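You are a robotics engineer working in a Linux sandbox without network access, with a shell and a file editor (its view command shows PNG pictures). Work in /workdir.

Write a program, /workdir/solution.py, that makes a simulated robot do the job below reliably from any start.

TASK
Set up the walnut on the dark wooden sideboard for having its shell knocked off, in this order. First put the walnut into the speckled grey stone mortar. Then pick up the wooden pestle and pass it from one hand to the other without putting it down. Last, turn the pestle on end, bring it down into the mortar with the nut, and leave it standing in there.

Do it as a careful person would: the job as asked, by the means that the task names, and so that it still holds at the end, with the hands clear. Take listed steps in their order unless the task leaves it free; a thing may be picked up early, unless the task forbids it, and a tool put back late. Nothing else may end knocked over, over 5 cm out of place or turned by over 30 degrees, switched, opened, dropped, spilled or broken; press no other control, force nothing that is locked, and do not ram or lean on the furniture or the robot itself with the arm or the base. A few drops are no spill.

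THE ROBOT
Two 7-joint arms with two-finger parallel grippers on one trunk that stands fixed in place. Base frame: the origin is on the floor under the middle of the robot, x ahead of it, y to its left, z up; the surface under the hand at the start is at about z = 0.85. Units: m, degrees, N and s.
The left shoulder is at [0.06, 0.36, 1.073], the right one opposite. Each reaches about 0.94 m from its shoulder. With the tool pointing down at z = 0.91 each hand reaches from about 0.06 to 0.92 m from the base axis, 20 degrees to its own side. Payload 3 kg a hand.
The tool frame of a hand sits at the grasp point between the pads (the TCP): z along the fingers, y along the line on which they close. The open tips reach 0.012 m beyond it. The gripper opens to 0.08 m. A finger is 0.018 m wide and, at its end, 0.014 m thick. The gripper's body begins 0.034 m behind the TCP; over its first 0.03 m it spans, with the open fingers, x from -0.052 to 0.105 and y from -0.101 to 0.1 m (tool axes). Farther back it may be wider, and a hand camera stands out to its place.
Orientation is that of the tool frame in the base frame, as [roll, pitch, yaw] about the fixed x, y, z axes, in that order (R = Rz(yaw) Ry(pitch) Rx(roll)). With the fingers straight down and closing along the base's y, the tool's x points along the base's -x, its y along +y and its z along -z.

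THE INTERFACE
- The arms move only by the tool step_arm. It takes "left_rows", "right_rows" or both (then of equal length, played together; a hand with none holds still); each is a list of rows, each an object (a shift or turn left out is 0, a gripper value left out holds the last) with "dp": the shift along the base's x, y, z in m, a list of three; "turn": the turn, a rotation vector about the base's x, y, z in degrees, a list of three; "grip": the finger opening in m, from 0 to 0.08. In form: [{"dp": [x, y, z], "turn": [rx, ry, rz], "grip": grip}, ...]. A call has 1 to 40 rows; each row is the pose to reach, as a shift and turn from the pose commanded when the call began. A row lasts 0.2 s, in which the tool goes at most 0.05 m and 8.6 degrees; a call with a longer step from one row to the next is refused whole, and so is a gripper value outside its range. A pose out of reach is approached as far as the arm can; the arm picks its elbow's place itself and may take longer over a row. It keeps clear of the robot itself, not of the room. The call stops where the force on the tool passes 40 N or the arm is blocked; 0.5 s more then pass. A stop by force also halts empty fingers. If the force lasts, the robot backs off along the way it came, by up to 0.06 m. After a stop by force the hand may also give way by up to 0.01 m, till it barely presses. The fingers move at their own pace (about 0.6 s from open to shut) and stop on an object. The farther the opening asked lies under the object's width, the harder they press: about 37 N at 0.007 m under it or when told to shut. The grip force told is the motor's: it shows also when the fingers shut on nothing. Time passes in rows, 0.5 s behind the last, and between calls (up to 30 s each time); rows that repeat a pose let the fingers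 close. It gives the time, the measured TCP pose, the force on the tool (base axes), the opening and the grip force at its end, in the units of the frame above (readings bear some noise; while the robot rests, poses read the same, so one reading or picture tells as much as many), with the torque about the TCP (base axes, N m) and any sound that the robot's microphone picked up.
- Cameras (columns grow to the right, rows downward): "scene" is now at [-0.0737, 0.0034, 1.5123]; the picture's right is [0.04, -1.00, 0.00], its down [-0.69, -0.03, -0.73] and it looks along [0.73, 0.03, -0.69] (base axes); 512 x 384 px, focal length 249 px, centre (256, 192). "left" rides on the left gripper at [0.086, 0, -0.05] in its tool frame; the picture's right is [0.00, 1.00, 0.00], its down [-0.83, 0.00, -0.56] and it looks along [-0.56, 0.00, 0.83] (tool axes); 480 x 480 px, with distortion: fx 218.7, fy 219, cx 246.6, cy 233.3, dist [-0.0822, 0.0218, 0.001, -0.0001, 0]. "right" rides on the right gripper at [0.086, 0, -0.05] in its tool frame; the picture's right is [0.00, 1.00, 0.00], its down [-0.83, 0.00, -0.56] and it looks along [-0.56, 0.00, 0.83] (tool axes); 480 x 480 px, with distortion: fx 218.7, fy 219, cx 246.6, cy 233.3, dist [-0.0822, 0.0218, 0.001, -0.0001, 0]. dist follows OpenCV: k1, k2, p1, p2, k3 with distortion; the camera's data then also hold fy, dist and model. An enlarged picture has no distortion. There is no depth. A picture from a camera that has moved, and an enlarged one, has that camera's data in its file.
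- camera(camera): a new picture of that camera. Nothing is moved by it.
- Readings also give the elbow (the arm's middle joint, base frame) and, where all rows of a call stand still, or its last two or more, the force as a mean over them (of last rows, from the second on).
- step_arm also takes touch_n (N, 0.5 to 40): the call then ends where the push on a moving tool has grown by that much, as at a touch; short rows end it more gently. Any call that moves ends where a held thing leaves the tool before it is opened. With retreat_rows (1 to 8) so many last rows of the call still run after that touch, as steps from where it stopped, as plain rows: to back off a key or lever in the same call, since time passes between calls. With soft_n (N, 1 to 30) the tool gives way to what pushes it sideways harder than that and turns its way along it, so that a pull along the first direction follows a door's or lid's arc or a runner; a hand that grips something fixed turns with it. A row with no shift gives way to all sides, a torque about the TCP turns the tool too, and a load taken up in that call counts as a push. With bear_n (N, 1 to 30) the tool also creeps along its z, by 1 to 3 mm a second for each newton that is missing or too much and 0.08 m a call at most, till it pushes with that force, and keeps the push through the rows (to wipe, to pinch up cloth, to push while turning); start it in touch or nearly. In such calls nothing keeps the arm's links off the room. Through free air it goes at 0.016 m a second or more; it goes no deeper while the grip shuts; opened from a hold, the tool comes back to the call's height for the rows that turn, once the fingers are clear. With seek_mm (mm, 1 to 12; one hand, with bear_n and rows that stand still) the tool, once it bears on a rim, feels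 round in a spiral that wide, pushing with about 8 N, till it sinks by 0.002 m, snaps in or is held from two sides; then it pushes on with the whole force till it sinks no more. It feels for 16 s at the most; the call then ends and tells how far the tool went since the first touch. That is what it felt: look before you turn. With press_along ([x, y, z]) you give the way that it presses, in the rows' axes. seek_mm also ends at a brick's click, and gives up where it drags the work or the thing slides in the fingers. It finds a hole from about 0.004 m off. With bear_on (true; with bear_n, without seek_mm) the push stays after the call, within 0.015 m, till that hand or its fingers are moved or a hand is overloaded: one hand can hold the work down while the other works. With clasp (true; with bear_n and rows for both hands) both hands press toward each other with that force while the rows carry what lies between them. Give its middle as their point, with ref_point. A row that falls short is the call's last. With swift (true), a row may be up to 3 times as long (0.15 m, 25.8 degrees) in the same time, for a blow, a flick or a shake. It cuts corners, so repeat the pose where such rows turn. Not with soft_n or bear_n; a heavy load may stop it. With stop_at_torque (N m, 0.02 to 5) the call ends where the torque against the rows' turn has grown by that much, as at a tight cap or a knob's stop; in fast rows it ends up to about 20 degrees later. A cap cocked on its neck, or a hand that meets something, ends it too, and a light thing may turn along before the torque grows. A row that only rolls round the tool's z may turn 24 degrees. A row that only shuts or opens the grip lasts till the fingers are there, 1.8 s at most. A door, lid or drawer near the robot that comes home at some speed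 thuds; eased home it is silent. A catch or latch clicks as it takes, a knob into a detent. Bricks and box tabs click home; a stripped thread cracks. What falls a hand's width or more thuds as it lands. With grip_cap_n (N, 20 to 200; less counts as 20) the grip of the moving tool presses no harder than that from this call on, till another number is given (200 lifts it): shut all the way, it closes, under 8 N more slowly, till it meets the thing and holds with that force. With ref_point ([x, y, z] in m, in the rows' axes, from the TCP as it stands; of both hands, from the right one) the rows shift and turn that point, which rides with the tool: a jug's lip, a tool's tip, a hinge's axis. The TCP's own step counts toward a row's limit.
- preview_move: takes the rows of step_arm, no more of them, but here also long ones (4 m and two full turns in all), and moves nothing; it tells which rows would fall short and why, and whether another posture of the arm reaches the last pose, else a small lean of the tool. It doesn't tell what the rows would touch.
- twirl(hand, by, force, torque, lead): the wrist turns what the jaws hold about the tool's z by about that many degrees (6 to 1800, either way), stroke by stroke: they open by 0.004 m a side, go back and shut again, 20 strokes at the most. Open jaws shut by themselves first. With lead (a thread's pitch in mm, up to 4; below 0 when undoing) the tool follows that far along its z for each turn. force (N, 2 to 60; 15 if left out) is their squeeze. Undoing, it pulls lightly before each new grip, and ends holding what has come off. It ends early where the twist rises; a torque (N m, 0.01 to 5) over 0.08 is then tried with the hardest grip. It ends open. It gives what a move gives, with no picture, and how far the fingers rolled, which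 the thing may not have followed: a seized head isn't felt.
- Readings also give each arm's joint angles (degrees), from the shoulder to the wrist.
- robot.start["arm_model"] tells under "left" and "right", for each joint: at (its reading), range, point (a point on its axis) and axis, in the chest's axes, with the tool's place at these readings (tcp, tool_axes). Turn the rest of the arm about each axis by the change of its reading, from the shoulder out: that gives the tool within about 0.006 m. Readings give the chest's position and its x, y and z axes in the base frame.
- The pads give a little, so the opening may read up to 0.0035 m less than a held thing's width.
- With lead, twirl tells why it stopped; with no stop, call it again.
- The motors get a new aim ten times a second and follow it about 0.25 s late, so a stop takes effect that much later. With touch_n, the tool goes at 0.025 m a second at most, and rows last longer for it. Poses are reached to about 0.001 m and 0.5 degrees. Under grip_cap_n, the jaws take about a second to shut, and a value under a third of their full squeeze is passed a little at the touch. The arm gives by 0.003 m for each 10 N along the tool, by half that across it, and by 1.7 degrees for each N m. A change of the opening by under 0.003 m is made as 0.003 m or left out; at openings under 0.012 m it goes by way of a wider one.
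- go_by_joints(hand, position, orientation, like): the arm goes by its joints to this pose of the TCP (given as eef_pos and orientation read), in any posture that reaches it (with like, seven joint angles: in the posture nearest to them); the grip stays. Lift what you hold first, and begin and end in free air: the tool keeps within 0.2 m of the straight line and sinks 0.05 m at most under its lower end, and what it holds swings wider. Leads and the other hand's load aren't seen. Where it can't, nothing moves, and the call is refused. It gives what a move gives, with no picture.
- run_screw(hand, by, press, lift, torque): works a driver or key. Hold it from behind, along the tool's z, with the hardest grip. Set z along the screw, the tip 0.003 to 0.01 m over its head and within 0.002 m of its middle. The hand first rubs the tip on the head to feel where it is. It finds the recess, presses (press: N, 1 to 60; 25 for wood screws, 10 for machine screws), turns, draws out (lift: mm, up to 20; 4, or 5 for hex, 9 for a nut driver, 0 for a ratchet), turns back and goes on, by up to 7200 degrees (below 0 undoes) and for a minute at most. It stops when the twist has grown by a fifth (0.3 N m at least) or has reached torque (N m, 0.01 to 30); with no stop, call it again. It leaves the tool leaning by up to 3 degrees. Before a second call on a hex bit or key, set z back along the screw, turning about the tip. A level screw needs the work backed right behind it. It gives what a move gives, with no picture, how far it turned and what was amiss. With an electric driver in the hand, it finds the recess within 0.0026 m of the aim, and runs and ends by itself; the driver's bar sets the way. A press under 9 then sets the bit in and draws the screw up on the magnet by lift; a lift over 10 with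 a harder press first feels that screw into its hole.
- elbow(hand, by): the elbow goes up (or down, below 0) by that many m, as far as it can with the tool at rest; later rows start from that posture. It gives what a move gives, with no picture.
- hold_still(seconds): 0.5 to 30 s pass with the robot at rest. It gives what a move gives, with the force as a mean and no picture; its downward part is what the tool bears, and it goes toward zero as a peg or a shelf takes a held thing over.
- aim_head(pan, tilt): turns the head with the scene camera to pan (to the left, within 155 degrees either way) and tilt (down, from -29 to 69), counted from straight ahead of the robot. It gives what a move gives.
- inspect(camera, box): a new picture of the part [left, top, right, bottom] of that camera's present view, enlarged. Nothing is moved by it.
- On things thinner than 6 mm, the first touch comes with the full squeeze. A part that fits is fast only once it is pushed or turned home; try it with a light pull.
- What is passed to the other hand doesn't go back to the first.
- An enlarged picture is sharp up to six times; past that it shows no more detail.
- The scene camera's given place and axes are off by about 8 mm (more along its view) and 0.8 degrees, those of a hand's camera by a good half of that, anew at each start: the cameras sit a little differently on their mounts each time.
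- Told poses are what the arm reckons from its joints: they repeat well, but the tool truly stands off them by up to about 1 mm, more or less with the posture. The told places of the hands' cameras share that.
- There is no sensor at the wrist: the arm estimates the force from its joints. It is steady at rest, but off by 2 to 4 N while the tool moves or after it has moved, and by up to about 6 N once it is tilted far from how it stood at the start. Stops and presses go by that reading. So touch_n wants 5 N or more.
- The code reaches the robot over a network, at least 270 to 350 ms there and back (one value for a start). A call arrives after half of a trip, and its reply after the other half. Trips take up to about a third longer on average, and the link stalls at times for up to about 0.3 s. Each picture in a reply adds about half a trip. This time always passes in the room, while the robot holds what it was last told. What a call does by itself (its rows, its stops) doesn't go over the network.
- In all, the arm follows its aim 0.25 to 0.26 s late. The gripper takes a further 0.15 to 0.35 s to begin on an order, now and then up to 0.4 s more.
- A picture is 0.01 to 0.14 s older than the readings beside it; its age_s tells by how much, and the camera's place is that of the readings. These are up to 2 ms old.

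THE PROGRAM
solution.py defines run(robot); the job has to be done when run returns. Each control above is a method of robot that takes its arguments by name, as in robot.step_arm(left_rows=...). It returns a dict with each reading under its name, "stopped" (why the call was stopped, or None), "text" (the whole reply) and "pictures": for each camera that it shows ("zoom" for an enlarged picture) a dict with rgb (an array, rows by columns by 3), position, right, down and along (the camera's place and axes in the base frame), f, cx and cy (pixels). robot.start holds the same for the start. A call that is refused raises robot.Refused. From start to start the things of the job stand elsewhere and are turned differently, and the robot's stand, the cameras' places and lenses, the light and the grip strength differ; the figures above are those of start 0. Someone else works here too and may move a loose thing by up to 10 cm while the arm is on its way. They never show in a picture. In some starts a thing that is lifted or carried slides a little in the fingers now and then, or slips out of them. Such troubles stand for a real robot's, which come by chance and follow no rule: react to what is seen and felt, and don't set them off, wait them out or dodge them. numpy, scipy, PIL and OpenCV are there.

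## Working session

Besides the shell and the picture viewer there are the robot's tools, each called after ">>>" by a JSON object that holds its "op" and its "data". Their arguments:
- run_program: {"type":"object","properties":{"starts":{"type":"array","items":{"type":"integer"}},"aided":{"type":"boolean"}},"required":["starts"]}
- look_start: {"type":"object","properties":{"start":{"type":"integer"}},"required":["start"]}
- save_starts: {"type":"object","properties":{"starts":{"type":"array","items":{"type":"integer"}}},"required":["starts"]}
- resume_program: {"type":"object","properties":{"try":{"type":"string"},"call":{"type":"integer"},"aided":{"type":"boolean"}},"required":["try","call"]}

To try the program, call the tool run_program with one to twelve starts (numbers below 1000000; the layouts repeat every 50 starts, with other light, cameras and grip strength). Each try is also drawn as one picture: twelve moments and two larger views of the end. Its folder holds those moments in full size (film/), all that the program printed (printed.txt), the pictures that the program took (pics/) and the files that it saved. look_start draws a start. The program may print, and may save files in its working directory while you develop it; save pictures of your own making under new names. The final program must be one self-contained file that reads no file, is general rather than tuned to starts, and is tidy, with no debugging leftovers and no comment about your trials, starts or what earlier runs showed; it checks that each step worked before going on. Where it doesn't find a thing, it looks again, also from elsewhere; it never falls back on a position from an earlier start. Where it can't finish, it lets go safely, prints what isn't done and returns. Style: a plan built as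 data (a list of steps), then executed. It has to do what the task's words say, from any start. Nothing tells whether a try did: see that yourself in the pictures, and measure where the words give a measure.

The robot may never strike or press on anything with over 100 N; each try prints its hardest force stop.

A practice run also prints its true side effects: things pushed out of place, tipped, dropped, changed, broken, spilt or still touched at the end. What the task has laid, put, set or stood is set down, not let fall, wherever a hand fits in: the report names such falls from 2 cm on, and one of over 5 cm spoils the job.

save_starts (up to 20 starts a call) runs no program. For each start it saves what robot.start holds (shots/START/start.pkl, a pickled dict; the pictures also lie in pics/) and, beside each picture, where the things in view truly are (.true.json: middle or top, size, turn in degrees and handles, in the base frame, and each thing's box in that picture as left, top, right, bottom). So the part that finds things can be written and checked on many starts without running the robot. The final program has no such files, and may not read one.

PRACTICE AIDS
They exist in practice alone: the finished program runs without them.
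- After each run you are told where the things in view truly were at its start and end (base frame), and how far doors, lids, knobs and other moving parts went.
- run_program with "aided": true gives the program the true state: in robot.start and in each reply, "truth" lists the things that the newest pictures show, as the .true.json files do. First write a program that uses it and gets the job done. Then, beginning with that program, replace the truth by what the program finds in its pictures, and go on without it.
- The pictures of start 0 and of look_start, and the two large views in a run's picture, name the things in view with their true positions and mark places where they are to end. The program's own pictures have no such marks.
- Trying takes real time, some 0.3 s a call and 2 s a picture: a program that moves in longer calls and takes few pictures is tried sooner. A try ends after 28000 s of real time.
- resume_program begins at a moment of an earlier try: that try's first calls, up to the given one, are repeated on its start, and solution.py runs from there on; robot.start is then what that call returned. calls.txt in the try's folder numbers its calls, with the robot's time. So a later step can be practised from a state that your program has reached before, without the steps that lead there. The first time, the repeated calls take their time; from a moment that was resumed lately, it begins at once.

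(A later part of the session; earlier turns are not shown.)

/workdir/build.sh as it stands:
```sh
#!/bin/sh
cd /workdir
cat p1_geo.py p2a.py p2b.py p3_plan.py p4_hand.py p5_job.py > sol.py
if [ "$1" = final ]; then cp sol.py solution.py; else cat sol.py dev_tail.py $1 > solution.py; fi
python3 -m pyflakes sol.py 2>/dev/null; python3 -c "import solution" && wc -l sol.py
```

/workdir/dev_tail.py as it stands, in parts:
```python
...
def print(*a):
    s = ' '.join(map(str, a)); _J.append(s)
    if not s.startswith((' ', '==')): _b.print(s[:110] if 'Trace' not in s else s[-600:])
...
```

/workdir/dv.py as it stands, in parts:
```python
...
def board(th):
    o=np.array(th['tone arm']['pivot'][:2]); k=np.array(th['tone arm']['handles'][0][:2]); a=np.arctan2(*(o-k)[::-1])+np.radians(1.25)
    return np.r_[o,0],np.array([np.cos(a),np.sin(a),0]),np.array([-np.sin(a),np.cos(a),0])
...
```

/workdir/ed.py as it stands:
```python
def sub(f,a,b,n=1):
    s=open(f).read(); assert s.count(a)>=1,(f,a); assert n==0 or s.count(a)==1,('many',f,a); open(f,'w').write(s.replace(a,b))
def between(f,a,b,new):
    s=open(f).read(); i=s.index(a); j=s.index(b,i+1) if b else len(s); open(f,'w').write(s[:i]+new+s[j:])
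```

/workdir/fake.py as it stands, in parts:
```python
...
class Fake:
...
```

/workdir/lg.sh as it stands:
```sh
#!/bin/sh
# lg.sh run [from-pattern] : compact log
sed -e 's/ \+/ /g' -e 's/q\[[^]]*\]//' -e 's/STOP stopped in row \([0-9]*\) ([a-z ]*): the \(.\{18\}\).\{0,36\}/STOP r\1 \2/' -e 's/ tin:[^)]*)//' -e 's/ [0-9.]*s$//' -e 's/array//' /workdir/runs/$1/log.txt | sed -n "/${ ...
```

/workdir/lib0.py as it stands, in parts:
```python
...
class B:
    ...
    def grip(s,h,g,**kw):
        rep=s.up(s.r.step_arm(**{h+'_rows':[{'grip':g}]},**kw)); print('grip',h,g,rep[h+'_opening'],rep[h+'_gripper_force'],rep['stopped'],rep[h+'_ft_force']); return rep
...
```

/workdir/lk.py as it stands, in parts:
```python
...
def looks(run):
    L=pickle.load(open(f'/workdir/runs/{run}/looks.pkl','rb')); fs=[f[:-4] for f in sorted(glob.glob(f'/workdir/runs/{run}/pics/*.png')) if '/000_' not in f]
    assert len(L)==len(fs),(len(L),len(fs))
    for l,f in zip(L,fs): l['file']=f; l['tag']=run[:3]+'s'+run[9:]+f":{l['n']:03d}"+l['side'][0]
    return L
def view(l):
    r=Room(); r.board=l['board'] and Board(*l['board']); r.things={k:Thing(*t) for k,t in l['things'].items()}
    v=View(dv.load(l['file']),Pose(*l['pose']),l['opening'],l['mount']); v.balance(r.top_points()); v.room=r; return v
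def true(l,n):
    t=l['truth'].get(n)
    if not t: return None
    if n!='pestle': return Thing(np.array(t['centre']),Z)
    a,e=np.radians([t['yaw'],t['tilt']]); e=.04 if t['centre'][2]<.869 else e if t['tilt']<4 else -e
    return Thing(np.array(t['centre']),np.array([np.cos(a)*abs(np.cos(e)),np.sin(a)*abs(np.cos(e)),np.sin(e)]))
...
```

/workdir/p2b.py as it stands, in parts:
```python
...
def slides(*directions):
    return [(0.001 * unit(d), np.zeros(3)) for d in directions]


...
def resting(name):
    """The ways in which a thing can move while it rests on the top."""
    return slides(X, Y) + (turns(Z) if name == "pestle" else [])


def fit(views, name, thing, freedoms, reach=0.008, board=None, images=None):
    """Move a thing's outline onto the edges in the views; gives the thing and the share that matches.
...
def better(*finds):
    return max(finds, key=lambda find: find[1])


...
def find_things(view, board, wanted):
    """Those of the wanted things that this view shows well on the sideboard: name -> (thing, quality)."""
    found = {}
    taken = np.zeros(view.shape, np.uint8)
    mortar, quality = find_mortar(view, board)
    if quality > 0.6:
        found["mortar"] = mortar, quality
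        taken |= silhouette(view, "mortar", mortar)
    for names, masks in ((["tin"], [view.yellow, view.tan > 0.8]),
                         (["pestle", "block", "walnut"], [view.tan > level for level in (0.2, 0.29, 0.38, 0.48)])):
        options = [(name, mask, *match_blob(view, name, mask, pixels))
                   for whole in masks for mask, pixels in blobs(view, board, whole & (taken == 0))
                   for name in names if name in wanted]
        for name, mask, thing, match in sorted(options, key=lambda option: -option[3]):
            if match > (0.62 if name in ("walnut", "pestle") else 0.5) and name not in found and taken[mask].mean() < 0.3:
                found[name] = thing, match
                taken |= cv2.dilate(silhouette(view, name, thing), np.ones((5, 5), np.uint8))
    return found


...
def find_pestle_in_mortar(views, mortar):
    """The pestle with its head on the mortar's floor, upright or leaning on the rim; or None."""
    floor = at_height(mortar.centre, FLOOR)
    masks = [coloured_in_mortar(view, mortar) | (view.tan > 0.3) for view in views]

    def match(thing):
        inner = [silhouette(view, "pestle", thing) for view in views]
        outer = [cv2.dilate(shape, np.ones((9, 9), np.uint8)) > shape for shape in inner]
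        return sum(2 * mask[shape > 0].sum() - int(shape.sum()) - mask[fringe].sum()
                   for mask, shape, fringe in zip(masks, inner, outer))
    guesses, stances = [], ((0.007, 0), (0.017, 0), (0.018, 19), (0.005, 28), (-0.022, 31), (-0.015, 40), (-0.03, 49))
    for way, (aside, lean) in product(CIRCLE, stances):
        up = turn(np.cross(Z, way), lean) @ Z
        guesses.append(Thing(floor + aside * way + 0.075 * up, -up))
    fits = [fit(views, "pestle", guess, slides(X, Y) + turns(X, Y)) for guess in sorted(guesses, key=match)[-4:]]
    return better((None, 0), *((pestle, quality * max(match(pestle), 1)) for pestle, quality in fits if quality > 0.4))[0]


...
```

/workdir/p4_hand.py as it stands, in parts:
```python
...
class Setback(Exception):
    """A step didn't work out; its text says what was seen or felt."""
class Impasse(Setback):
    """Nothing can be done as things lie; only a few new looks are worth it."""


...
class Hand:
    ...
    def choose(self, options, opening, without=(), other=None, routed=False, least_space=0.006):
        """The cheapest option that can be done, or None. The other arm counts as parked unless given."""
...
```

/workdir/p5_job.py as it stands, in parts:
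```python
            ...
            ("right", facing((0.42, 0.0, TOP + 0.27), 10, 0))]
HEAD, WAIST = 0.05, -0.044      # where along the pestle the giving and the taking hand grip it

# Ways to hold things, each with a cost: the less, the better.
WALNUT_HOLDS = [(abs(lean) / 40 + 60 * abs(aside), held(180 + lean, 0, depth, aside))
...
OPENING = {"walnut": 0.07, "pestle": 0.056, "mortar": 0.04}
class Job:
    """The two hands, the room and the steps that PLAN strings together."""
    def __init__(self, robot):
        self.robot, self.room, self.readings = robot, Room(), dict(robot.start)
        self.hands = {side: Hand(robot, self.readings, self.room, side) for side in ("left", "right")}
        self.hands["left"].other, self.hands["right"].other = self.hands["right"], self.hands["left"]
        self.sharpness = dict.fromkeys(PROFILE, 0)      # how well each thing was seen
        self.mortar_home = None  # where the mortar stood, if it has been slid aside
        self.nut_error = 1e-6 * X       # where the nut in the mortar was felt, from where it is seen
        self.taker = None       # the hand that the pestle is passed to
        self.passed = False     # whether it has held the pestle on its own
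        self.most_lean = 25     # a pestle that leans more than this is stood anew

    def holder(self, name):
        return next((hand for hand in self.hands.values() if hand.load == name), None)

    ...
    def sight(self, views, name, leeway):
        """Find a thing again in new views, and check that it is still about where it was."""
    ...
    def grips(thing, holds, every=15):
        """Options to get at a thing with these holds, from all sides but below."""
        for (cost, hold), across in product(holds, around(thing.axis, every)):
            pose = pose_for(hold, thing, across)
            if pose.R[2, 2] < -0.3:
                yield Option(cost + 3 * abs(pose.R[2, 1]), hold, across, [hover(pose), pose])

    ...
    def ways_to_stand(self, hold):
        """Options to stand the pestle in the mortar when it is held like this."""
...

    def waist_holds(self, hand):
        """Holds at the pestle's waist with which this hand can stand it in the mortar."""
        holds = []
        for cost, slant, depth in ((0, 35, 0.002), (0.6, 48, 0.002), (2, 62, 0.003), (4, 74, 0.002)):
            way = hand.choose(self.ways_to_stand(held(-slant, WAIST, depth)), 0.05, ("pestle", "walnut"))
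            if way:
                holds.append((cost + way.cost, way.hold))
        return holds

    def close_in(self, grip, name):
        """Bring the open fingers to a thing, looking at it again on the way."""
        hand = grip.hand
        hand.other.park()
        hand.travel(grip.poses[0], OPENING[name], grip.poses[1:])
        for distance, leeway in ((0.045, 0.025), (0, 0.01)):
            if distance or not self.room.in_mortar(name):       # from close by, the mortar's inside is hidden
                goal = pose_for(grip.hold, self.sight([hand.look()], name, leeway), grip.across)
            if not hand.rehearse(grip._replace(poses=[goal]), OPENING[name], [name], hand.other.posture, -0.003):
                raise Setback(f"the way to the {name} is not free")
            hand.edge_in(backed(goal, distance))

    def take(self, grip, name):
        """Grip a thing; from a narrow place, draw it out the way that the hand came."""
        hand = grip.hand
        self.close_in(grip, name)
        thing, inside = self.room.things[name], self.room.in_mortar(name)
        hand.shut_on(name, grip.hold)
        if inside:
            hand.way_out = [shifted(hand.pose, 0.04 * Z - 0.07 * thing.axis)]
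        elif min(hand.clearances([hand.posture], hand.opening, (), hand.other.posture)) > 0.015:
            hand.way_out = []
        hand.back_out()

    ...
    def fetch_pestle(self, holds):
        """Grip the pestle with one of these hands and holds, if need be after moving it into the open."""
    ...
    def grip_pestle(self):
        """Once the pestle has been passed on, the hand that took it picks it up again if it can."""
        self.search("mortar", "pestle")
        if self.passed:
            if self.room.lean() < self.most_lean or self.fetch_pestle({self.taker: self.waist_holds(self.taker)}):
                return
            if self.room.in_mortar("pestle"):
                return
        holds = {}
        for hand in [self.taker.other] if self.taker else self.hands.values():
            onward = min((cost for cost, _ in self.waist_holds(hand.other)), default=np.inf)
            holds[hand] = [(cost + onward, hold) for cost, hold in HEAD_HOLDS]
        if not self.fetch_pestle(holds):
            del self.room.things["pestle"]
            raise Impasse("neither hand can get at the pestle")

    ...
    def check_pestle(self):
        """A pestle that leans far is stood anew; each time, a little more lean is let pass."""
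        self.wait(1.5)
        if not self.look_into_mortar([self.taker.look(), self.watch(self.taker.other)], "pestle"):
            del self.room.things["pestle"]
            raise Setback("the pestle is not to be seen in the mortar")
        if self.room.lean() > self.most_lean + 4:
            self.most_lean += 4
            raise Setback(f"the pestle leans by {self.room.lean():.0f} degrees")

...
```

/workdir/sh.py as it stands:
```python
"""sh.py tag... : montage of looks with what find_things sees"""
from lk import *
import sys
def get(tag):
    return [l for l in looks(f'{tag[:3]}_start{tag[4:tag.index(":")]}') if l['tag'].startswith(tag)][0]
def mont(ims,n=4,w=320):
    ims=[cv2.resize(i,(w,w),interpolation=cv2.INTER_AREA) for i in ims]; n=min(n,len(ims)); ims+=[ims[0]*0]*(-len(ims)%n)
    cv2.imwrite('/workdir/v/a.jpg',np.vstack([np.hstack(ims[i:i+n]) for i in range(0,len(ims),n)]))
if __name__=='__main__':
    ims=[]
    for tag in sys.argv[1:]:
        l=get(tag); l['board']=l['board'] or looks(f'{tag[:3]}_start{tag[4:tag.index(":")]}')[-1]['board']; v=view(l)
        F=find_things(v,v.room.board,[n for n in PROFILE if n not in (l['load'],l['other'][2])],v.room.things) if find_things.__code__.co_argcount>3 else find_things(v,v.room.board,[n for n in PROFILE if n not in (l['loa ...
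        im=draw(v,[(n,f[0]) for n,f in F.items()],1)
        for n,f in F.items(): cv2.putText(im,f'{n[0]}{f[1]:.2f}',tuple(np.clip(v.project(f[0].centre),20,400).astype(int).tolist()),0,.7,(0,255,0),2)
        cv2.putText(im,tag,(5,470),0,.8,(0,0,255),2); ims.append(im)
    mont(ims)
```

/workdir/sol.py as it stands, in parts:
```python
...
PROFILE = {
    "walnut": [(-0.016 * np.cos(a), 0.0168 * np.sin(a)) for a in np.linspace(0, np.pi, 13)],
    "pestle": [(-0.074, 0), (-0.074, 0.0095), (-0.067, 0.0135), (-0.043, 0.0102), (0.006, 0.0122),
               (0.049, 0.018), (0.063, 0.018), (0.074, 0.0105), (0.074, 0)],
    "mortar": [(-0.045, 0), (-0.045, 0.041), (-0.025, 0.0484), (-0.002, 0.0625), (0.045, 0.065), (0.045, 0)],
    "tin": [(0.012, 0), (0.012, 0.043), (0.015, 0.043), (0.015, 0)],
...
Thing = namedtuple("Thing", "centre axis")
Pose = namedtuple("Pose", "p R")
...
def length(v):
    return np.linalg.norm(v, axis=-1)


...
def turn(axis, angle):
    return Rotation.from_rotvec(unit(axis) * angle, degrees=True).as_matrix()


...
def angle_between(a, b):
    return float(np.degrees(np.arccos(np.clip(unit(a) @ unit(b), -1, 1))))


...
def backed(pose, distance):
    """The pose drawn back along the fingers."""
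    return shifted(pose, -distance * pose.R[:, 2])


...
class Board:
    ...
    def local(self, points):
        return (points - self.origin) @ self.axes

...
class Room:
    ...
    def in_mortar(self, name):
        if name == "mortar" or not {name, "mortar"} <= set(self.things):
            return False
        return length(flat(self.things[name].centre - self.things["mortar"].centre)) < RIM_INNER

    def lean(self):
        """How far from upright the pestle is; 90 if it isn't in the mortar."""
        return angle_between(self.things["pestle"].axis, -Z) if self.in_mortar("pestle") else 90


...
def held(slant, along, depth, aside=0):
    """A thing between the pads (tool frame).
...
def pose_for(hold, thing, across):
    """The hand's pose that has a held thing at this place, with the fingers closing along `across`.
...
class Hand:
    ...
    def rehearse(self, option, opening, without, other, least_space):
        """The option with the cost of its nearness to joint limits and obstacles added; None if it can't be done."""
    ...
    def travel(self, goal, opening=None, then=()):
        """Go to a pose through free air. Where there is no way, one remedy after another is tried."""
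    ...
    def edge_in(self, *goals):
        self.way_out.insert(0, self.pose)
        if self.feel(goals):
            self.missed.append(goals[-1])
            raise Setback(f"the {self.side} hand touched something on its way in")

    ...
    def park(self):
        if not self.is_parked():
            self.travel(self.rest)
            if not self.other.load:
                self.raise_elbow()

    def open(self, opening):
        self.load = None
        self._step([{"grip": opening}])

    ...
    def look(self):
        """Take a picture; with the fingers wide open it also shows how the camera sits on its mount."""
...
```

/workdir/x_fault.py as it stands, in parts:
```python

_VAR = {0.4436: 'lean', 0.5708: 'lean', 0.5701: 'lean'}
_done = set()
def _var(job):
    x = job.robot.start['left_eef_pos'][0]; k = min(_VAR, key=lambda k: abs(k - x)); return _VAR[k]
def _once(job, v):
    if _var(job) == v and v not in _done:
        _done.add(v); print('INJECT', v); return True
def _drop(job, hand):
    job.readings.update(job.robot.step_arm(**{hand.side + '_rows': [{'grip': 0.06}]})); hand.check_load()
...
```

```bash
cd /workdir && python3 - <<'E'
from ed import *
f='p5_job.py'
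sub('p2b.py','''    return better((None, 0), *((pestle, quality * max(match(pestle), 1)) for pestle, quality in fits if quality > 0.4))[0]''',
'''    return better((None, 0), *((thing, edges * max(match(thing), 1)) for thing, edges in fits if edges > 0.4))[0]''')
between(f,'''        self.sharpness = dict''','''    def holder''','''        self.sharpness = dict.fromkeys(PROFILE, 0)      # how well each thing was seen
        self.mortar_home = None                         # where the mortar stood, if it has been slid aside
        self.nut_error = 1e-6 * X                       # where the nut in the mortar was felt, from where it is seen
        self.taker = None                               # the hand that the pestle is passed to
        self.passed = False                             # whether that hand has held the pestle on its own

''')
sub(f,'''HEAD, WAIST = 0.05, -0.044      # where along the pestle the giving and the taking hand grip it
''','''HEAD, WAIST = 0.05, -0.044      # where along the pestle the giving and the taking hand grip it
MOST_LEAN = 25                  # a pestle that leans more than this in the mortar is stood anew
''')
between(f,'''    def waist_holds''','''    def close_in''','''    def waist_holds(self, hand, sides=(-1,)):
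        """Holds at the pestle's waist with which this hand can stand it in the mortar.

        On side -1 its head points away from the camera, which then sees down into the mortar.
        """
        holds, slants = [], ((0, 35, 0.002), (0.6, 48, 0.002), (2, 62, 0.003), (4, 74, 0.002))
        for side, (cost, slant, depth) in product(sides, slants):
            way = hand.choose(self.ways_to_stand(held(side * slant, WAIST, depth)), 0.05, ("pestle", "walnut"))
            if way:
                holds.append((cost + way.cost + side + 1, way.hold))
        return holds

''')
sub(f,'''        thing, inside = self.room.things[name], self.room.in_mortar(name)
''','''        inside = self.room.in_mortar(name)
''')
sub(f,'''0.04 * Z - 0.07 * thing.axis)]''','''0.09 * Z)]''')
sub(f,'''            if self.room.lean() < self.most_lean or self.fetch_pestle({self.taker: self.waist_holds(self.taker)}):
                return
            if self.room.in_mortar("pestle"):
                return
''','''            inside, taker = self.room.in_mortar("pestle"), self.taker
            sides = (-1, 1) if inside else (-1,)
            if self.room.lean() <= MOST_LEAN or self.fetch_pestle({taker: self.waist_holds(taker, sides)}):
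                return
            if inside:
                del self.room.things["pestle"]
                raise Impasse(f"the {taker.side} hand can't get at the pestle, which leans in the mortar")
''')
sub(f,'''        """A pestle that leans far is stood anew; each time, a little more lean is let pass."""
''','')
sub(f,'''        if self.room.lean() > self.most_lean + 4:
            self.most_lean += 4
            raise Setback(''','''        if self.room.lean() > MOST_LEAN:
            raise Impasse(''')
sub('p4_hand.py','''"""Nothing can be done as things lie; only a few new looks are worth it."""''','''"""A setback that is likely to come again, so that only a few more attempts are worth it."""''')
E
./build.sh x_fault.py
```

```text
1603 sol.py
```

>>> {"op": "run_program", "data": {"starts": [24,5,8], "aided": true}}

```text
start 24: the program ran to its end; ended at 183 s after 77 calls; force stops 0; side effects: none; picture: runs/025_start24/film.png
truly, at the start (base frame, m): walnut middle [0.634, -0.086, 0.865], turned -138.0 degrees; mortar middle [0.658, 0.102, 0.895], turned 25.0 degrees; boxwood pestle middle [0.435, 0.345, 0.866], turned -175.0 degrees; mortar top [0.658, 0.102, 0.874], turned 25.0 degrees; tone arm middle [0.506, 0.524, 0.969], turned to 0.0 degrees (shut 0.0, open 48.0); felt polishing block middle [0.436, -0.069, 0.872], turned -84.0 degrees; record player knob middle [0.321, 0.511, 0.896], turned to 0.0 degrees (shut 0.0, open 90.0); beeswax tin middle [0.433, 0.051, 0.865], turned -84.0 degrees
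truly, at the end (base frame, m): mortar middle [0.659, 0.103, 0.895], turned 25.0 degrees; boxwood pestle middle [0.644, 0.106, 0.948], turned 138.0 degrees; tone arm middle [0.506, 0.524, 0.969], turned to 0.0 degrees (shut 0.0, open 48.0); record player knob middle [0.321, 0.511, 0.896], turned to 0.0 degrees (shut 0.0, open 90.0); record platter middle [0.478, 0.725, 0.945], turned to -0.0 degrees (shut 0.0, open 360.0); record player middle [0.483, 0.68, 0.904], turned -84.0 degrees; record player plug middle [0.801, 0.454, 0.97], turned -84.0 degrees; record player cord middle [0.755, 0.517, 0.87]
truly, parts that move: tone arm turns from 0 (shut) to 48 (open) degrees: 0 at the start, 0 to 0 on the way, 0 at the end; record player knob turns from 0 (shut) to 90 (open) degrees: 0 at the start, 0 to 0 on the way, 0 at the end; right sideboard drawer slides from 0 (shut) to 316 (open) mm: 0 at the start, 0 to 0 on the way, 0 at the end; middle sideboard drawer slides from 0 (shut) to 316 (open) mm: 0 at the start, 0 to 0 on the way, 0 at the end; record platter turns from 0 (shut) to 360 (open) degrees: -0 at the start, -0 to -0 on the way, -0 at the end; left sideboard drawer slides from 0 (shut) to 316 (open) mm: -0 at the start, -0 to -0 on the way, -0 at the end
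INJECT lean
Setback at 'see that the pestle stays standing': the pestle leans by 50 degrees.
Done: the walnut is in the mortar, and the pestle has changed hands and stands in it.

start 5: the program ran to its end; ended at 173 s after 73 calls; force stops 0; side effects: none; picture: runs/025_start5/film.png
truly, at the start (base frame, m): walnut middle [0.557, -0.189, 0.865], turned -127.0 degrees; mortar middle [0.787, 0.079, 0.895], turned 11.0 degrees; boxwood pestle middle [0.633, 0.033, 0.866], turned -99.0 degrees; tone arm middle [0.563, 0.469, 0.969], turned to 0.0 degrees (shut 0.0, open 48.0); record player plug middle [0.849, 0.366, 0.97], turned -90.0 degrees; felt polishing block middle [0.379, -0.163, 0.872], turned -90.0 degrees; record player knob middle [0.379, 0.477, 0.896], turned to 0.0 degrees (shut 0.0, open 90.0); record player cord middle [0.81, 0.434, 0.87]; middle sideboard drawer middle [0.548, 0.317, 0.722], slid to 0.0 (shut 0.0, open 0.316); beeswax tin middle [0.389, -0.043, 0.865], turned -90.0 degrees
truly, at the end (base frame, m): walnut middle [0.811, 0.082, 0.89], turned -114.0 degrees; mortar middle [0.789, 0.08, 0.895], turned 12.0 degrees; boxwood pestle middle [0.804, 0.081, 0.946], turned -171.0 degrees; mortar top [0.789, 0.08, 0.874], turned 12.0 degrees; tone arm middle [0.563, 0.469, 0.969], turned to 0.0 degrees (shut 0.0, open 48.0); record player knob middle [0.379, 0.477, 0.896], turned to 0.0 degrees (shut 0.0, open 90.0); record platter middle [0.559, 0.672, 0.945], turned to -0.0 degrees (shut 0.0, open 360.0); record player middle [0.559, 0.627, 0.904], turned -90.0 degrees
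truly, parts that move: tone arm turns from 0 (shut) to 48 (open) degrees: 0 at the start, 0 to 0 on the way, 0 at the end; record player knob turns from 0 (shut) to 90 (open) degrees: 0 at the start, 0 to 0 on the way, 0 at the end; middle sideboard drawer slides from 0 (shut) to 316 (open) mm: 0 at the start, 0 to 0 on the way, 0 at the end; right sideboard drawer slides from 0 (shut) to 316 (open) mm: 0 at the start, 0 to 0 on the way, 0 at the end; record platter turns from 0 (shut) to 360 (open) degrees: -0 at the start, -0 to -0 on the way, -0 at the end
INJECT lean
Setback at 'see that the pestle stays standing': the pestle leans by 31 degrees.
Setback at 'grip the pestle': the left hand can't get at the pestle, which leans in the mortar.
Setback at 'grip the pestle': the left hand can't get at the pestle, which leans in the mortar.
Setback at 'grip the pestle': the left hand can't get at the pestle, which leans in the mortar.
Not done: grip the pestle; lift the pestle and pass it to the other hand; stand the pestle in the mortar; see

start 8: the program ran to its end; ended at 289 s after 113 calls; force stops 0; side effects: none; picture: runs/025_start8/film.png
truly, at the start (base frame, m): walnut middle [0.741, -0.139, 0.865], turned -117.0 degrees; mortar middle [0.717, 0.021, 0.895], turned -44.0 degrees; boxwood pestle middle [0.389, 0.234, 0.866], turned -123.0 degrees; tone arm middle [0.534, 0.45, 0.969], turned to 0.0 degrees (shut 0.0, open 48.0); beeswax tin middle [0.397, -0.104, 0.865], turned -91.0 degrees; felt polishing block middle [0.384, -0.224, 0.872], turned -91.0 degrees; record player plug middle [0.818, 0.342, 0.97], turned -91.0 degrees; record player knob middle [0.35, 0.462, 0.896], turned to 0.0 degrees (shut 0.0, open 90.0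); record player cord middle [0.78, 0.41, 0.87]; record platter middle [0.533, 0.653, 0.945], turned to -0.0 degrees (shut 0.0, open 360.0); record player middle [0.532, 0.608, 0.904], turned -91.0 degrees; right sideboard drawer middle [0.508, -0.062, 0.722], slid to 0.0 (shut 0.0, open 0.316)
truly, at the end (base frame, m): walnut middle [0.733, 0.026, 0.89], turned -104.0 degrees; mortar middle [0.71, 0.027, 0.895], turned -37.0 degrees; boxwood pestle middle [0.729, 0.045, 0.933], turned -153.0 degrees; mortar top [0.71, 0.027, 0.874], turned -37.0 degrees; tone arm middle [0.534, 0.45, 0.969], turned to 0.0 degrees (shut 0.0, open 48.0); record platter middle [0.533, 0.653, 0.945], turned to -0.0 degrees (shut 0.0, open 360.0); record player knob middle [0.35, 0.462, 0.896], turned to 0.0 degrees (shut 0.0, open 90.0); record player middle [0.532, 0.608, 0.904], turned -91.0 degrees; felt polishing block middle [0.384, -0.224, 0.872], turned -91.0 degrees
truly, parts that move: tone arm turns from 0 (shut) to 48 (open) degrees: 0 at the start, 0 to 0 on the way, 0 at the end; record player knob turns from 0 (shut) to 90 (open) degrees: 0 at the start, 0 to 0 on the way, 0 at the end; record platter turns from 0 (shut) to 360 (open) degrees: -0 at the start, -0 to -0 on the way, -0 at the end; right sideboard drawer slides from 0 (shut) to 316 (open) mm: 0 at the start, 0 to 0 on the way, 0 at the end; middle sideboard drawer slides from 0 (shut) to 316 (open) mm: 0 at the start, 0 to 0 on the way, 0 at the end
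Setback at 'grip the walnut': the walnut is 10 cm from where it was.
Setback at 'grip the walnut': the walnut is 3 cm from where it was.
Setback at 'slide the mortar back if it was moved': the right hand fell short of its goal.
While backing out: the right hand fell short of its goal.
INJECT lean
Setback at 'see that the pestle stays standing': the pestle leans by 49 degrees.
Setback at 'grip the pestle': the left hand can't get at the pestle, which leans in the mortar.
Setback at 'grip the pestle': the left hand can't get at the pestle, which leans in the mortar.
Setback at 'grip the pestle': the left hand can't get at the pestle, which leans in the mortar.
Not done: grip the pestle; lift the pestle and pass it to the other hand; stand the pestle in the mortar; see
```

```bash
cd /workdir && sed -e 's/ \+/ /g' runs/025_start8/log.txt | sed -n '/grip the walnut/,/grip the pestle/p' | grep -v '^ [0-9]* look [a-z]*$' | cut -c1-175
```

```text
== grip the walnut (cpu 4s)
 5 t13 L n9 [ 420 521 1151] o79.9/0 F[-1.4 -2.5 2.3] q[ -6 -31 -15 136 -8 74 -17] 
 6 t16 R n10 [ 696 -173 985] o70.1/0 F[ 0. -0.9 2.4] q[ 16 16 2 121 24 15 -34] 
 found walnut:[3.9 3.5 0.5](0.92) 0.7s
 8 t22 R n18 [ 724 -146 907] o70.1/0 F[ 0.2 -1. 0.4] q[ 15 30 5 113 25 8 -35] walnut@[0.766, -0.065, 0.865]/-116/0 
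 found walnut:[14.4 15.7 0.5](0.75) 0.6s
Setback at 'grip the walnut': the walnut is 10 cm from where it was.
 11 t26 R n5 [ 695 -174 984] o70.1/0 F[ 0.9 -0.9 0.6] q[ 14 16 3 121 23 15 -34] 
== grip the walnut (cpu 7s)
 12 t52 R n7 [673 59 999] o40.1/0 F[-0.1 0.2 1.7] q[ 36 40 -2 70 1 71 -11] 
 found mortar:[0.9 1.4 0. ](0.96) 0.6s
 14 t56 R n6 [678 63 974] o40.1/0 F[-0.7 0.3 1.6] q[ 36 42 -2 70 2 67 -11] 
 found mortar:[1.2 1.6 0. ](0.95) 0.5s
 16 t60 R n10 [678 63 928] o40.1/0 F[-0.7 1.1 0.2] q[ 36 45 -2 72 1 63 -11] 
 17 t61 R n1 [678 62 928] o16.8/27 F[-2. -3.2 3. ] q[ 36 45 -2 73 1 62 -10] mortar@[0.716, 0.022, 0.895]/-44/0 
 18 t67 R n24 [590 142 929] o16.8/26 F[ 4.3 -3.3 5.1] q[44 41 0 80 -1 60 -1] mortar@[0.63, 0.102, 0.895]/-40/0 
 19 t69 R n1 [590 142 929] o39.6/0 F[ 0.1 -0.6 1.5] q[43 41 0 79 0 60 -2] 
 20 t70 R n4 [588 144 998] o39.6/0 F[0.8 0.5 0.9] q[43 37 1 76 0 67 -2] 
 found mortar:[1.1 0.9 0. ](0.88) 0.6s
 22 t76 R n9 [729 -46 985] o69.6/0 F[ 0.7 -0.1 2.2] q[ 41 29 -16 103 -8 22 29] 
 found walnut:[4.4 1.6 0.5](0.84) 0.5s
Setback at 'grip the walnut': the walnut is 3 cm from where it was.
== grip the walnut (cpu 35s)
 25 t82 R n2 [718 -65 985] o69.6/0 F[-0.7 0. 1.7] q[ 44 27 -21 107 -11 22 37] 
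 found walnut:[4.9 2.6 0.5](0.82) 0.6s
 27 t87 R n17 [746 -63 907] o69.6/0 F[ 0.9 -1.1 1.8] q[ 41 38 -19 100 -9 16 36] 
 found walnut:[10.2 3.3 0.5](0.77) 0.5s
 29 t91 R n10 [774 -60 868] o69.6/0 F[0.9 0.1 3. ] q[ 37 46 -16 93 -7 16 35] 
 30 t93 R n1 [774 -60 868] o32.4/30 F[ 1.3 -0.1 3. ] q[ 37 46 -16 93 -7 16 35] walnut@[0.766, -0.061, 0.866]/-113/0 
 31 t95 R n8 [718 -66 986] o32.4/30 F[ 0.2 -1.5 1.6] q[ 44 26 -21 107 -11 21 37] walnut@[0.71, -0.066, 0.984]/-114/0 
== put the walnut into the mortar (cpu 38s)
 32 t98 R n6 [666 37 976] o32.4/30 F[ 0. 0.3 -0.1] q[39 37 -8 79 5 64 30] walnut@[0.659, 0.037, 0.978]/-110/30 
 33 camera walnut@[0.658, 0.038, 0.978]/-110/30
 found mortar:[0.7 0. 0. ](0.80) 0.5s
 34 t101 R n8 [631 104 931] o32.4/30 F[0.2 0.9 0.6] q[45 42 -9 78 7 61 36] walnut@[0.623, 0.103, 0.933]/-110/30 
 35 t103 R n5 [630 102 908] o32.4/30 F[-0.8 -0.6 0.8] q[45 44 -8 79 7 58 36] walnut@[0.623, 0.102, 0.909]/-111/30 
 36 t104 R n2 [640 104 908] o32.4/30 F[0.2 1.3 0.9] q[44 45 -8 75 7 60 35] walnut@[0.633, 0.103, 0.91]/-110/30 
 37 t106 R n1 [640 104 909] o38.4/0 F[0.1 0.9 0.7] q[45 45 -8 75 7 60 35] walnut@[0.64, 0.103, 0.89]/-105/53 
 39 t110 R n5 [631 102 975] o38.4/0 F[0. 1.5 1.2] q[45 39 -8 75 6 66 36] 
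== slide the mortar back if it was moved (cpu 38s)
 40 t112 R n8 [590 144 999] o38.4/0 F[0.4 1.2 0.8] q[44 37 0 75 0 68 -1] 
 found mortar:[1.5 1. 0. ](0.93) 0.6s
 42 t115 R n6 [591 145 973] o38.4/0 F[0.8 0.9 0.1] q[44 39 0 77 0 65 -1] 
 found mortar:[1.3 0.9 0. ](0.91) 0.6s
 44 t119 R n9 [590 145 928] o38.4/0 F[0.4 0.7 2.6] q[43 41 1 79 0 60 -1] 
 45 t121 R n1 [591 144 928] o16.6/24 F[-0.6 -2. 2.8] q[43 41 0 79 0 60 -1] walnut@[0.639, 0.104, 0.89]/-104/53 
 46 t126 R n24 [672 64 931] o15.8/22 F[-4.4 5. 4.6] q[ 35 44 0 74 0 62 -11] walnut@[0.721, 0.027, 0.891]/-101/55 mortar@[0.711, 0.026, 0.896]/-37/2 
 47 t129 R n1 [671 64 930] o39.8/0 F[-0.1 0.4 2.3] q[ 35 44 0 74 0 62 -11] walnut@[0.72, 0.027, 0.89]/-102/53 mortar@[0.71, 0.027, 0.895]/-37/0 
Setback at 'slide the mortar back if it was moved': the right hand fell short of its goal.
 49 t132 R n4 [674 60 997] o39.8/0 F[ 0.5 0.2 -0.3] q[ 34 40 0 70 0 70 -12] 
While backing out: the right hand fell short of its goal.
== grip the walnut (cpu 39s)
 50 t135 R n11 [ 440 -160 1200] o79.7/0 F[ 0.4 0.5 -0.9] q[ 31 -29 -2 131 -2 70 9] 
 51 look right mount [ 4.4 -0. -3. 0. ] q1.00
 found mortar:[3.1 7.5 0. ](1.00) tin:[2.5 1.7 0. ](0.92) pestle:[-1.6 5.7 -0. ] yaw -122.6/-123.0 tilt 2.6/2(0.89) block:[8.4 2.6 0. ](0.62) 0.8s
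 52 t140 R n11 [ 420 -519 1152] o79.7/0 F[-0.7 0.7 1.2] q[ 13 -35 -30 136 -17 77 -8] 
 54 t146 L n9 [ 440 221 1200] o79.9/0 F[-1.2 0. -0.3] q[ 8 -34 10 134 4 72 8] 
 55 look left mount [-0.5 5.4 -2.4 0. ] q1.00
 found mortar:[-1.7 -2.4 0. ](1.00) tin:[-1.8 -3.3 0. ](0.84) pestle:[-1. -1.1 -0. ] yaw -123.6/-123.0 tilt 2.6/2(0.96) 0.8s
 56 t150 L n9 [ 673 24 1150] o79.9/0 F[-1.3 0.1 2.8] q[13 14 17 95 -5 51 2] 
 57 look left mount [-0.5 5.4 -2.4 0. ] q1.00
 found mortar:[-0.1 -1.8 0. ](1.00) 0.5s
 in mortar walnut:[ 1.6 -2.2 -0.5]
== put the walnut into the mortar (cpu 42s)
== slide the mortar back if it was moved (cpu 42s)
== see that the walnut lies in the mortar (cpu 42s)
 58 t153 L n1 [ 670 25 1150] o79.9/0 F[-1.6 0.1 1.5] q[13 14 17 96 -5 51 2] 
 59 look left mount [-0.5 5.4 -2.4 0. ] q1.00
 found mortar:[-0. -1.4 0. ](1.00) 0.6s
 in mortar walnut:[ 2.7 -2.9 -0.5]
== grip the pestle (cpu 42s)
```

```bash
cd /workdir && cat > t_close.py <<'E'
"""errors of the two looks on the way in to the walnut (tool frame), single and joint fits"""
from lk import *
import sys
for d in sorted(glob.glob('runs/0*/looks.pkl')):
    run=d.split('/')[1]
    if int(run[:3])<17: continue
    try: L=looks(run)
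    except AssertionError: continue
    for l,m in zip(L,L[1:]):
        if l['truth'] and abs(l['opening']-.07)<.003 and abs(m['opening']-.07)<.003 and l['pose'][0][2]>.96 and m['pose'][0][2]<.92:
            P=Pose(*m['pose']); lean=angle_between(P.R[:,2],-Z)*np.sign(-P.R[2,0]); T=true(m,'walnut')
            if length(true(l,'walnut').centre-T.centre)>.003 or abs(lean)<5 and len(sys.argv)<2: continue
            a,b=view(l),view(m); B=a.room.board; g=b.room.things['walnut']
            e=lambda r:f"{np.round((r[0].centre-T.centre)@P.R*1000).astype(int)}({r[1]:.2f})"
            print(m['tag'],f'lean {lean:.0f} elev {90-angle_between(b.position-T.centre,Z):.0f}','far',e((g,0)),'near',e(fit([b],'walnut',g,resting('walnut'),.01,B)),'both',e(fit([a,b],'walnut',g,resting('walnut'),.01,B)),'3d',e(fit([a,b],'walnut',g,slides(X,Y,Z),.01,B)))
E
python3 t_close.py
```

```text
017s0:021r lean 10 elev 38 far [ 0  1 -1](0.00) near [ 1  1 -1](1.00) both [ 0  1 -1](0.98) 3d [ 2  1 -3](0.98)
017s2:009l lean 30 elev 19 far [-2  1  0](0.00) near [-4  1  2](0.99) both [-2  1  1](0.98) 3d [-1  1 -1](0.99)
018s1:009r lean 10 elev 36 far [ 2  0 -1](0.00) near [ 3  0 -1](1.00) both [ 2  0 -1](0.99) 3d [ 2  0 -1](0.99)
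018s9:009l lean 30 elev 16 far [-1  1  0](0.00) near [-5  0  2](0.98) both [-1  1  0](0.99) 3d [ 0  1 -2](0.99)
018s9:019l lean 30 elev 16 far [-2  0  0](0.00) near [-4  0  2](0.95) both [-2  0  0](0.96) 3d [-1  0 -2](0.97)
018s9:029l lean 30 elev 16 far [-2  1  2](0.00) near [-4  0  3](0.96) both [-3  0  2](0.90) 3d [-1  0 -2](0.96)
019s14:009r lean 10 elev 38 far [ 1  1 -1](0.00) near [ 1  2 -1](0.97) both [ 1  1 -1](0.94) 3d [ 3  1 -4](0.97)
019s17:015r lean 30 elev 20 far [ 1 -1 -1](0.00) near [ 0 -1  0](0.91) both [ 1 -1 -1](0.96) 3d [ 2 -1 -4](1.00)
021s11:009l lean 30 elev 18 far [-2  0  0](0.00) near [-3 -1  1](0.83) both [-2  0  0](0.87) 3d [ 1  0 -5](0.97)
021s28:009r lean -10 elev 57 far [-1  3 -1](0.00) near [ 0  2 -1](0.94) both [-1  2 -1](0.91) 3d [ 1  2 -3](0.98)
021s3:009l lean 10 elev 38 far [ 1  0 -1](0.00) near [ 1 -1 -1](0.92) both [ 1  0 -1](0.94) 3d [ 2  0 -3](0.97)
021s4:009r lean 20 elev 29 far [ 0  1 -1](0.00) near [ 2  1 -1](1.00) both [ 1  1 -1](0.96) 3d [ 3  1 -5](0.99)
022s13:031l lean -10 elev 59 far [-1 -1  0](0.00) near [0 0 0](1.00) both [-1 -1  0](1.00) 3d [ 1 -1 -2](1.00)
024s8:009r lean 30 elev 20 far [-5  0  2](0.00) near [-8  1  4](0.90) both [-5  0  2](0.92) 3d [-2  0 -4](1.00)
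025s8:028r lean 30 elev 19 far [-4  2  2](0.00) near [-8  4  4](0.93) both [-4  2  2](0.80) 3d [-2  2 -4](0.90)
```

```bash
cd /workdir && python3 - <<'E'
from ed import *
f='p5_job.py'
between(f,'''    def close_in''','''    def take(''','''    def close_in(self, grip, name):
        """Bring the open fingers to a thing, looking at it again on the way."""
        hand = grip.hand

        def advance(thing, distance):
            goal = pose_for(grip.hold, thing, grip.across)
            if not hand.rehearse(grip._replace(poses=[goal]), OPENING[name], [name], hand.other.posture, -0.003):
                raise Setback(f"the way to the {name} is not free")
            hand.edge_in(backed(goal, distance))
        hand.other.park()
        hand.travel(grip.poses[0], OPENING[name], grip.poses[1:])
        far = hand.look()
        thing = self.sight([far], name, 0.025)
        advance(thing, 0.045)
        if not self.room.in_mortar(name):       # from close by, the mortar's inside is hidden
            near = hand.look()
            thing, _ = fit([far, near], name, self.sight([near], name, 0.01), resting(name), board=self.room.board)
        advance(thing, 0)

''')
E
./build.sh; cat > q_tmp.py <<'E'
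import sys; sys.argv=['x','0','0']
import os; os.environ['WHY']='<genexpr> waist_holds'
exec(open('fake.py').read())
for n,c,yaw,tilt in ((8,[.741,.022,.933],-173,39),(5,[.803,.081,.945],-168,59)):
    F=Fake(n); j=Job(F); j.room.board=F.board; j.room.things=dict(F.T); j.room.things['walnut']=Thing(F.T['mortar'].centre+[.02,0,-.006],Z)
    j.room.things['pestle']=P=Thing(np.array(c),turn(Z,yaw)@turn(Y,tilt)@X); h=j.hands['left']
    print(n,'wall',F.board.local(P.centre-.074*P.axis))
    for sl in (-74,-48,-35,-20,0,20,35,48,62,74):
        hold=held(sl,WAIST,.002); a=_c(h,list(j.ways_to_stand(hold)),.05,('pestle','walnut')); b=_c(h,list(j.grips(P,[(0,hold)])),.056,['pestle'])
        print('  ',sl,a and round(a.cost,1),b and (round(b.cost,1),b.poses[1].R[:,2]))
E
python3 q_tmp.py
```

```text
1610 sol.py
8 wall [-0.01 -0.36  0.98]
   -74 1.3 None
   -48 0.2 None
   -35 1.1 None
   -20 3.1 None
   0 None None
   20 0.1 None
   35 0.1 None
   48 0.7 None
   62 None None
   74 None None
5 wall [-0.   -0.33  1.01]
   -74 1.3 None
   -48 2.5 None
   -35 None None
   -20 None None
   0 None None
   20 2.1 None
   35 0.3 None
   48 0.7 None
   62 None None
   74 None (np.float64(2.7), array([ 0.69, -0.11, -0.71]))
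```

```bash
cd /workdir && rm -f q_tmp.py; cat t_vis.py; awk 'length>120{print FILENAME": "FNR": "length}' p*.py; ls shots | tr '\n' ' '
```

```text
from lk import *
import sys,time,sol
def vis(v,l,n):
    t=true(l,n); P=surface(n,t,1,12).reshape(-1,3); s=v.shows(P)
    for m in l['truth']:
        if m!=n and length(true(l,m).centre-v.position)<length(t.centre-v.position):
            s&=sample(silhouette(v,m,true(l,m)).astype(float),v.project(P))<.5
    return s.mean()
R={n:[] for n in PROFILE}; t0=time.time(); L=all_looks(sys.argv[1] if len(sys.argv)>1 else '0*')
for l in L:
    v=view(l); names=[n for n in PROFILE if n not in (l['load'],l['other'][2])]
    F=find_things(v,v.room.board,names)
    for n in names:
        t=true(l,n)
        if t is None: continue
        on=abs(t.centre[2]-MIDDLE[n])<.004; w=vis(v,l,n) if on else 0; f=F.get(n)
        e=f and length(f[0].centre-t.centre)*1000+(n=='pestle')*angle_between(f[0].axis,t.axis)
        R[n].append((l['tag'],w,e,f and f[1],v.scale(t.centre)))
print(len(L),'looks',round((time.time()-t0)/len(L),2))
for n,r in R.items():
    good=[x for x in r if x[2] is not None and x[2]<20]; near=[x[2] for x in good if x[4]>800] or [0]
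    print(n,'good',len(good),'near err med/max',np.median(near).round(1),np.max(near).round(1),'q pct',np.percentile([x[3] for x in good],[0,5,25,50])*100)
    if n in('tin','block'): print('  false',len([x for x in r if x[2] and x[2]>=20]),'miss',len([x for x in r if x[2] is None and x[1]>.97])); continue
    print('  rough',[f'{x[0]} e{x[2]:.0f} q{x[3]:.2f} v{x[1]:.1f}' for x in good if x[2]>(4 if x[4]>800 else 9)][:8])
    print('  false',[f'{x[0]} e{x[2]:.0f} q{x[3]:.2f} v{x[1]:.1f}' for x in r if x[2] and x[2]>=20][:14])
    m=[f'{x[0]} v{x[1]:.1f}' for x in r if x[2] is None and x[1]>(.5 if n=='mortar' else .97)]; print('  miss',len(m),m[:12])
p2b.py: 189: 122
0 1 10 11 12 13 14 15 16 17 18 19 2 20 21 22 23 24 25 26 27 28 29 3 4 5 6 7 8 9 
```

```bash
cd /workdir && python3 - <<'E'
from ed import *
sub('p2b.py','''            if match > (0.62 if name in ("walnut", "pestle") else 0.5) and name not in found and taken[mask].mean() < 0.3:
''','''            enough = 0.62 if name in ("walnut", "pestle") else 0.5
            if match > enough and name not in found and taken[mask].mean() < 0.3:
''')
E
./build.sh; export OMP_NUM_THREADS=1; timeout 570 python3 t_vis.py '01[789]*' > /tmp/a.txt 2>&1 & timeout 570 python3 t_vis.py '02*' > /tmp/b.txt 2>&1; wait; cat /tmp/a.txt /tmp/b.txt
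```

```text
1611 sol.py
248 looks 0.59
walnut good 78 near err med/max 1.2 5.8 q pct [71.3 80.2 86.6 89.5]
  rough ['017s2:009l e4 q0.80 v1.0', '018s9:009l e6 q0.87 v1.0', '018s9:029l e5 q0.83 v1.0']
  false ['018s9:060l e25 q0.69 v0.0', '019s19:038l e25 q0.70 v0.0']
  miss 0 []
pestle good 85 near err med/max 1.5 3.5 q pct [81.6 84.9 90.9 93.2]
  rough []
  false []
  miss 0 []
mortar good 138 near err med/max 1.4 4.4 q pct [60.3 65.6 79.1 89.5]
  rough ['017s0:007r e4 q0.80 v0.8', '017s10:015l e4 q0.89 v0.4']
  false []
  miss 26 ['017s1:002l v1.0', '017s1:015l v1.0', '017s10:037r v1.0', '017s10:044r v0.9', '017s2:031r v0.6', '017s2:041l v0.7', '017s5:013l v0.6', '017s5:064l v0.6', '017s7:009l v0.6', '017s7:044l v0.8', '018s1:002l v1.0', '018s1:030l v1.0']
tin good 59 near err med/max 1.6 4.0 q pct [58.8 63.2 74.8 79.4]
  false 0 miss 3
block good 38 near err med/max 5.6 6.7 q pct [51.  56.2 60.3 63.1]
  false 9 miss 0
369 looks 0.61
walnut good 102 near err med/max 1.4 10.7 q pct [69.5 80.3 85.9 88.8]
  rough ['021s11:004l e10 q0.80 v1.0', '021s11:009l e8 q0.80 v1.0', '021s4:002l e13 q0.90 v1.0', '024s8:002r e9 q0.93 v1.0', '024s8:007r e5 q0.93 v1.0', '024s8:009r e10 q0.88 v1.0', '025s8:002r e9 q0.92 v1.0', '025s8:007r e5 q0.92 v1.0']
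  false ['020s1:009r e305 q0.74 v0.0', '022s13:046l e37 q0.63 v0.0', '025s8:009r e21 q0.75 v1.0']
  miss 0 []
pestle good 96 near err med/max 1.7 3.2 q pct [72.6 80.2 89.9 93.3]
  rough ['021s28:004r e13 q0.88 v1.0', '022s18:052r e10 q0.91 v1.0']
  false []
  miss 3 ['023s12:044l v1.0', '023s12:055l v1.0', '023s12:057l v1.0']
mortar good 251 near err med/max 1.2 10.6 q pct [61.  68.3 83.4 93.5]
  rough ['020s8:041l e6 q0.70 v1.0', '021s28:035r e11 q0.63 v0.6', '021s4:033l e9 q0.92 v1.0', '021s6:002r e9 q0.98 v1.0', '022s18:002r e10 q0.94 v1.0', '022s18:052r e11 q0.93 v1.0', '023s12:031l e10 q0.90 v1.0', '023s12:057l e7 q0.78 v0.8']
  false []
  miss 29 ['020s1:002l v1.0', '020s1:045l v1.0', '021s27:024l v0.6', '021s27:032r v1.0', '021s28:014r v0.9', '021s28:027l v0.6', '021s29:032l v0.9', '021s3:024l v0.6', '021s3:032r v1.0', '022s13:046l v1.0', '022s18:061r v0.5', '023s10:031r v1.0']
tin good 112 near err med/max 1.4 3.7 q pct [52.5 58.9 74.7 81.8]
  false 0 miss 7
block good 75 near err med/max 3.3 7.7 q pct [54.  55.1 61.1 64.2]
  false 16 miss 8
```

```bash
cd /workdir && python3 sh.py 023s12:044 023s12:055 023s12:057 020s1:009 && ./lg.sh 023_start12 INJECT | head -36
```

```text
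INJECT afterpass
 36 t88 L n1 [472 185 950] o59.8/0 F[-1.1 -0.3 -0.3]  pestle@[0.471, 0.162, 0.866]/-91/2 
Setback at 'stand the pestle in the mortar': the pestle has left the left hand.
== grip the pestle (cpu 13s)
 38 t93 R n17 [ 419 -520 1149] o56.6/0 F[-0.3 0.6 0.7]  
 39 t98 L n17 [ 440 221 1200] o80.0/0 F[-0.5 -2.6 -1.3]  
 40 look left mount [ 6.6 0.9 -2.6 -0.3] q1.00
 found mortar:[-6.8 1.9 0. ](1.00) pestle:[-3.6 -0.5 -0. ] yaw -91.4/-91.0 tilt 2.6/2(0.94) block:[-5. 1.9 0. ](0.69)
 41 t103 L n15 [470 258 984] o56.0/0 F[-0.9 -1.5 -0.7]  
 found mortar:[-3.5 5.8 0. ](0.94) pestle:[-0.6 1.1 -0. ] yaw -91.3/-91.0 tilt 2.6/2(0.78)
 43 t108 L n17 [473 232 905] o56.0/0 F[ 0. -2.4 0.1]  
 found mortar:[-3.6 4.4 0. ](0.90)
 45 t112 L n10 [472 207 866] o56.0/0 F[-0.9 -1.1 0.2]  
 46 t114 L n1 [471 207 866] o20.8/20 F[-1.2 -1.1 0.4]  
 47 t116 L n8 [469 257 985] o20.8/20 F[ 1.4 -1.9 -0.9]  pestle@[0.468, 0.212, 0.985]/-91/3 
== lift the pestle and pass it to the other hand (cpu 16s)
== stand the pestle in the mortar (cpu 16s)
 48 t120 R n12 [ 597 -187 1176] o80.0/0 F[ 0.3 0.5 -0.4]  pestle@[0.469, 0.213, 0.985]/-91/3 
 49 t122 L n21 [ 514 182 1013] o13.8/0 F[-0.2 -2.4 -0.2]  STOP r7 held thing left the pestle@[0.537, 0.154, 0.866]/-110/45 
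Setback at 'stand the pestle in the mortar': the pestle has left the left hand.
== grip the pestle (cpu 16s)
 51 t127 R n12 [ 420 -520 1149] o80.0/0 F[-0.6 0.2 0.2]  
 52 t132 L n19 [ 440 220 1200] o80.0/0 F[-0.3 -2.7 0.5]  
 53 look left mount [ 6.6 0.9 -2.6 -0.3] q1.00
 found mortar:[-7. 1.5 0. ](1.00) pestle:[-4.7 0. -0. ] yaw -109.5/-110.0 tilt 2.6/45(0.95) block:[-5.8 2.4 0. ](0.68)
 54 t138 L n18 [564 245 985] o56.0/0 F[-0.4 -0.4 0.4]  
 found mortar:[-1.1 5.3 0. ](0.68)
 56 t143 L n17 [561 220 904] o56.0/0 F[-0.3 -2.5 1.7]  
 found mortar:[3.3 5.9 0. ](0.78)
 58 t147 L n10 [552 198 866] o56.0/0 F[ 1.5 -2.6 -0.3]  
 59 t148 L n1 [552 198 866] o20.8/20 F[ 1.4 -2.7 -0.4]  
 60 t151 L n8 [564 246 985] o20.8/20 F[ 0.3 -1.8 -1.6]  pestle@[0.549, 0.203, 0.985]/-109/45 
== lift the pestle and pass it to the other hand (cpu 18s)
== stand the pestle in the mortar (cpu 18s)
 61 t154 R n12 [ 604 -185 1177] o80.0/0 F[-0.3 0.9 -1. ]  
 62 t159 L n19 [ 622 11 1079] o20.5/19 F[-1.2 1.3 -1.6]  pestle@[0.624, 0.011, 1.028]/3/91 
```

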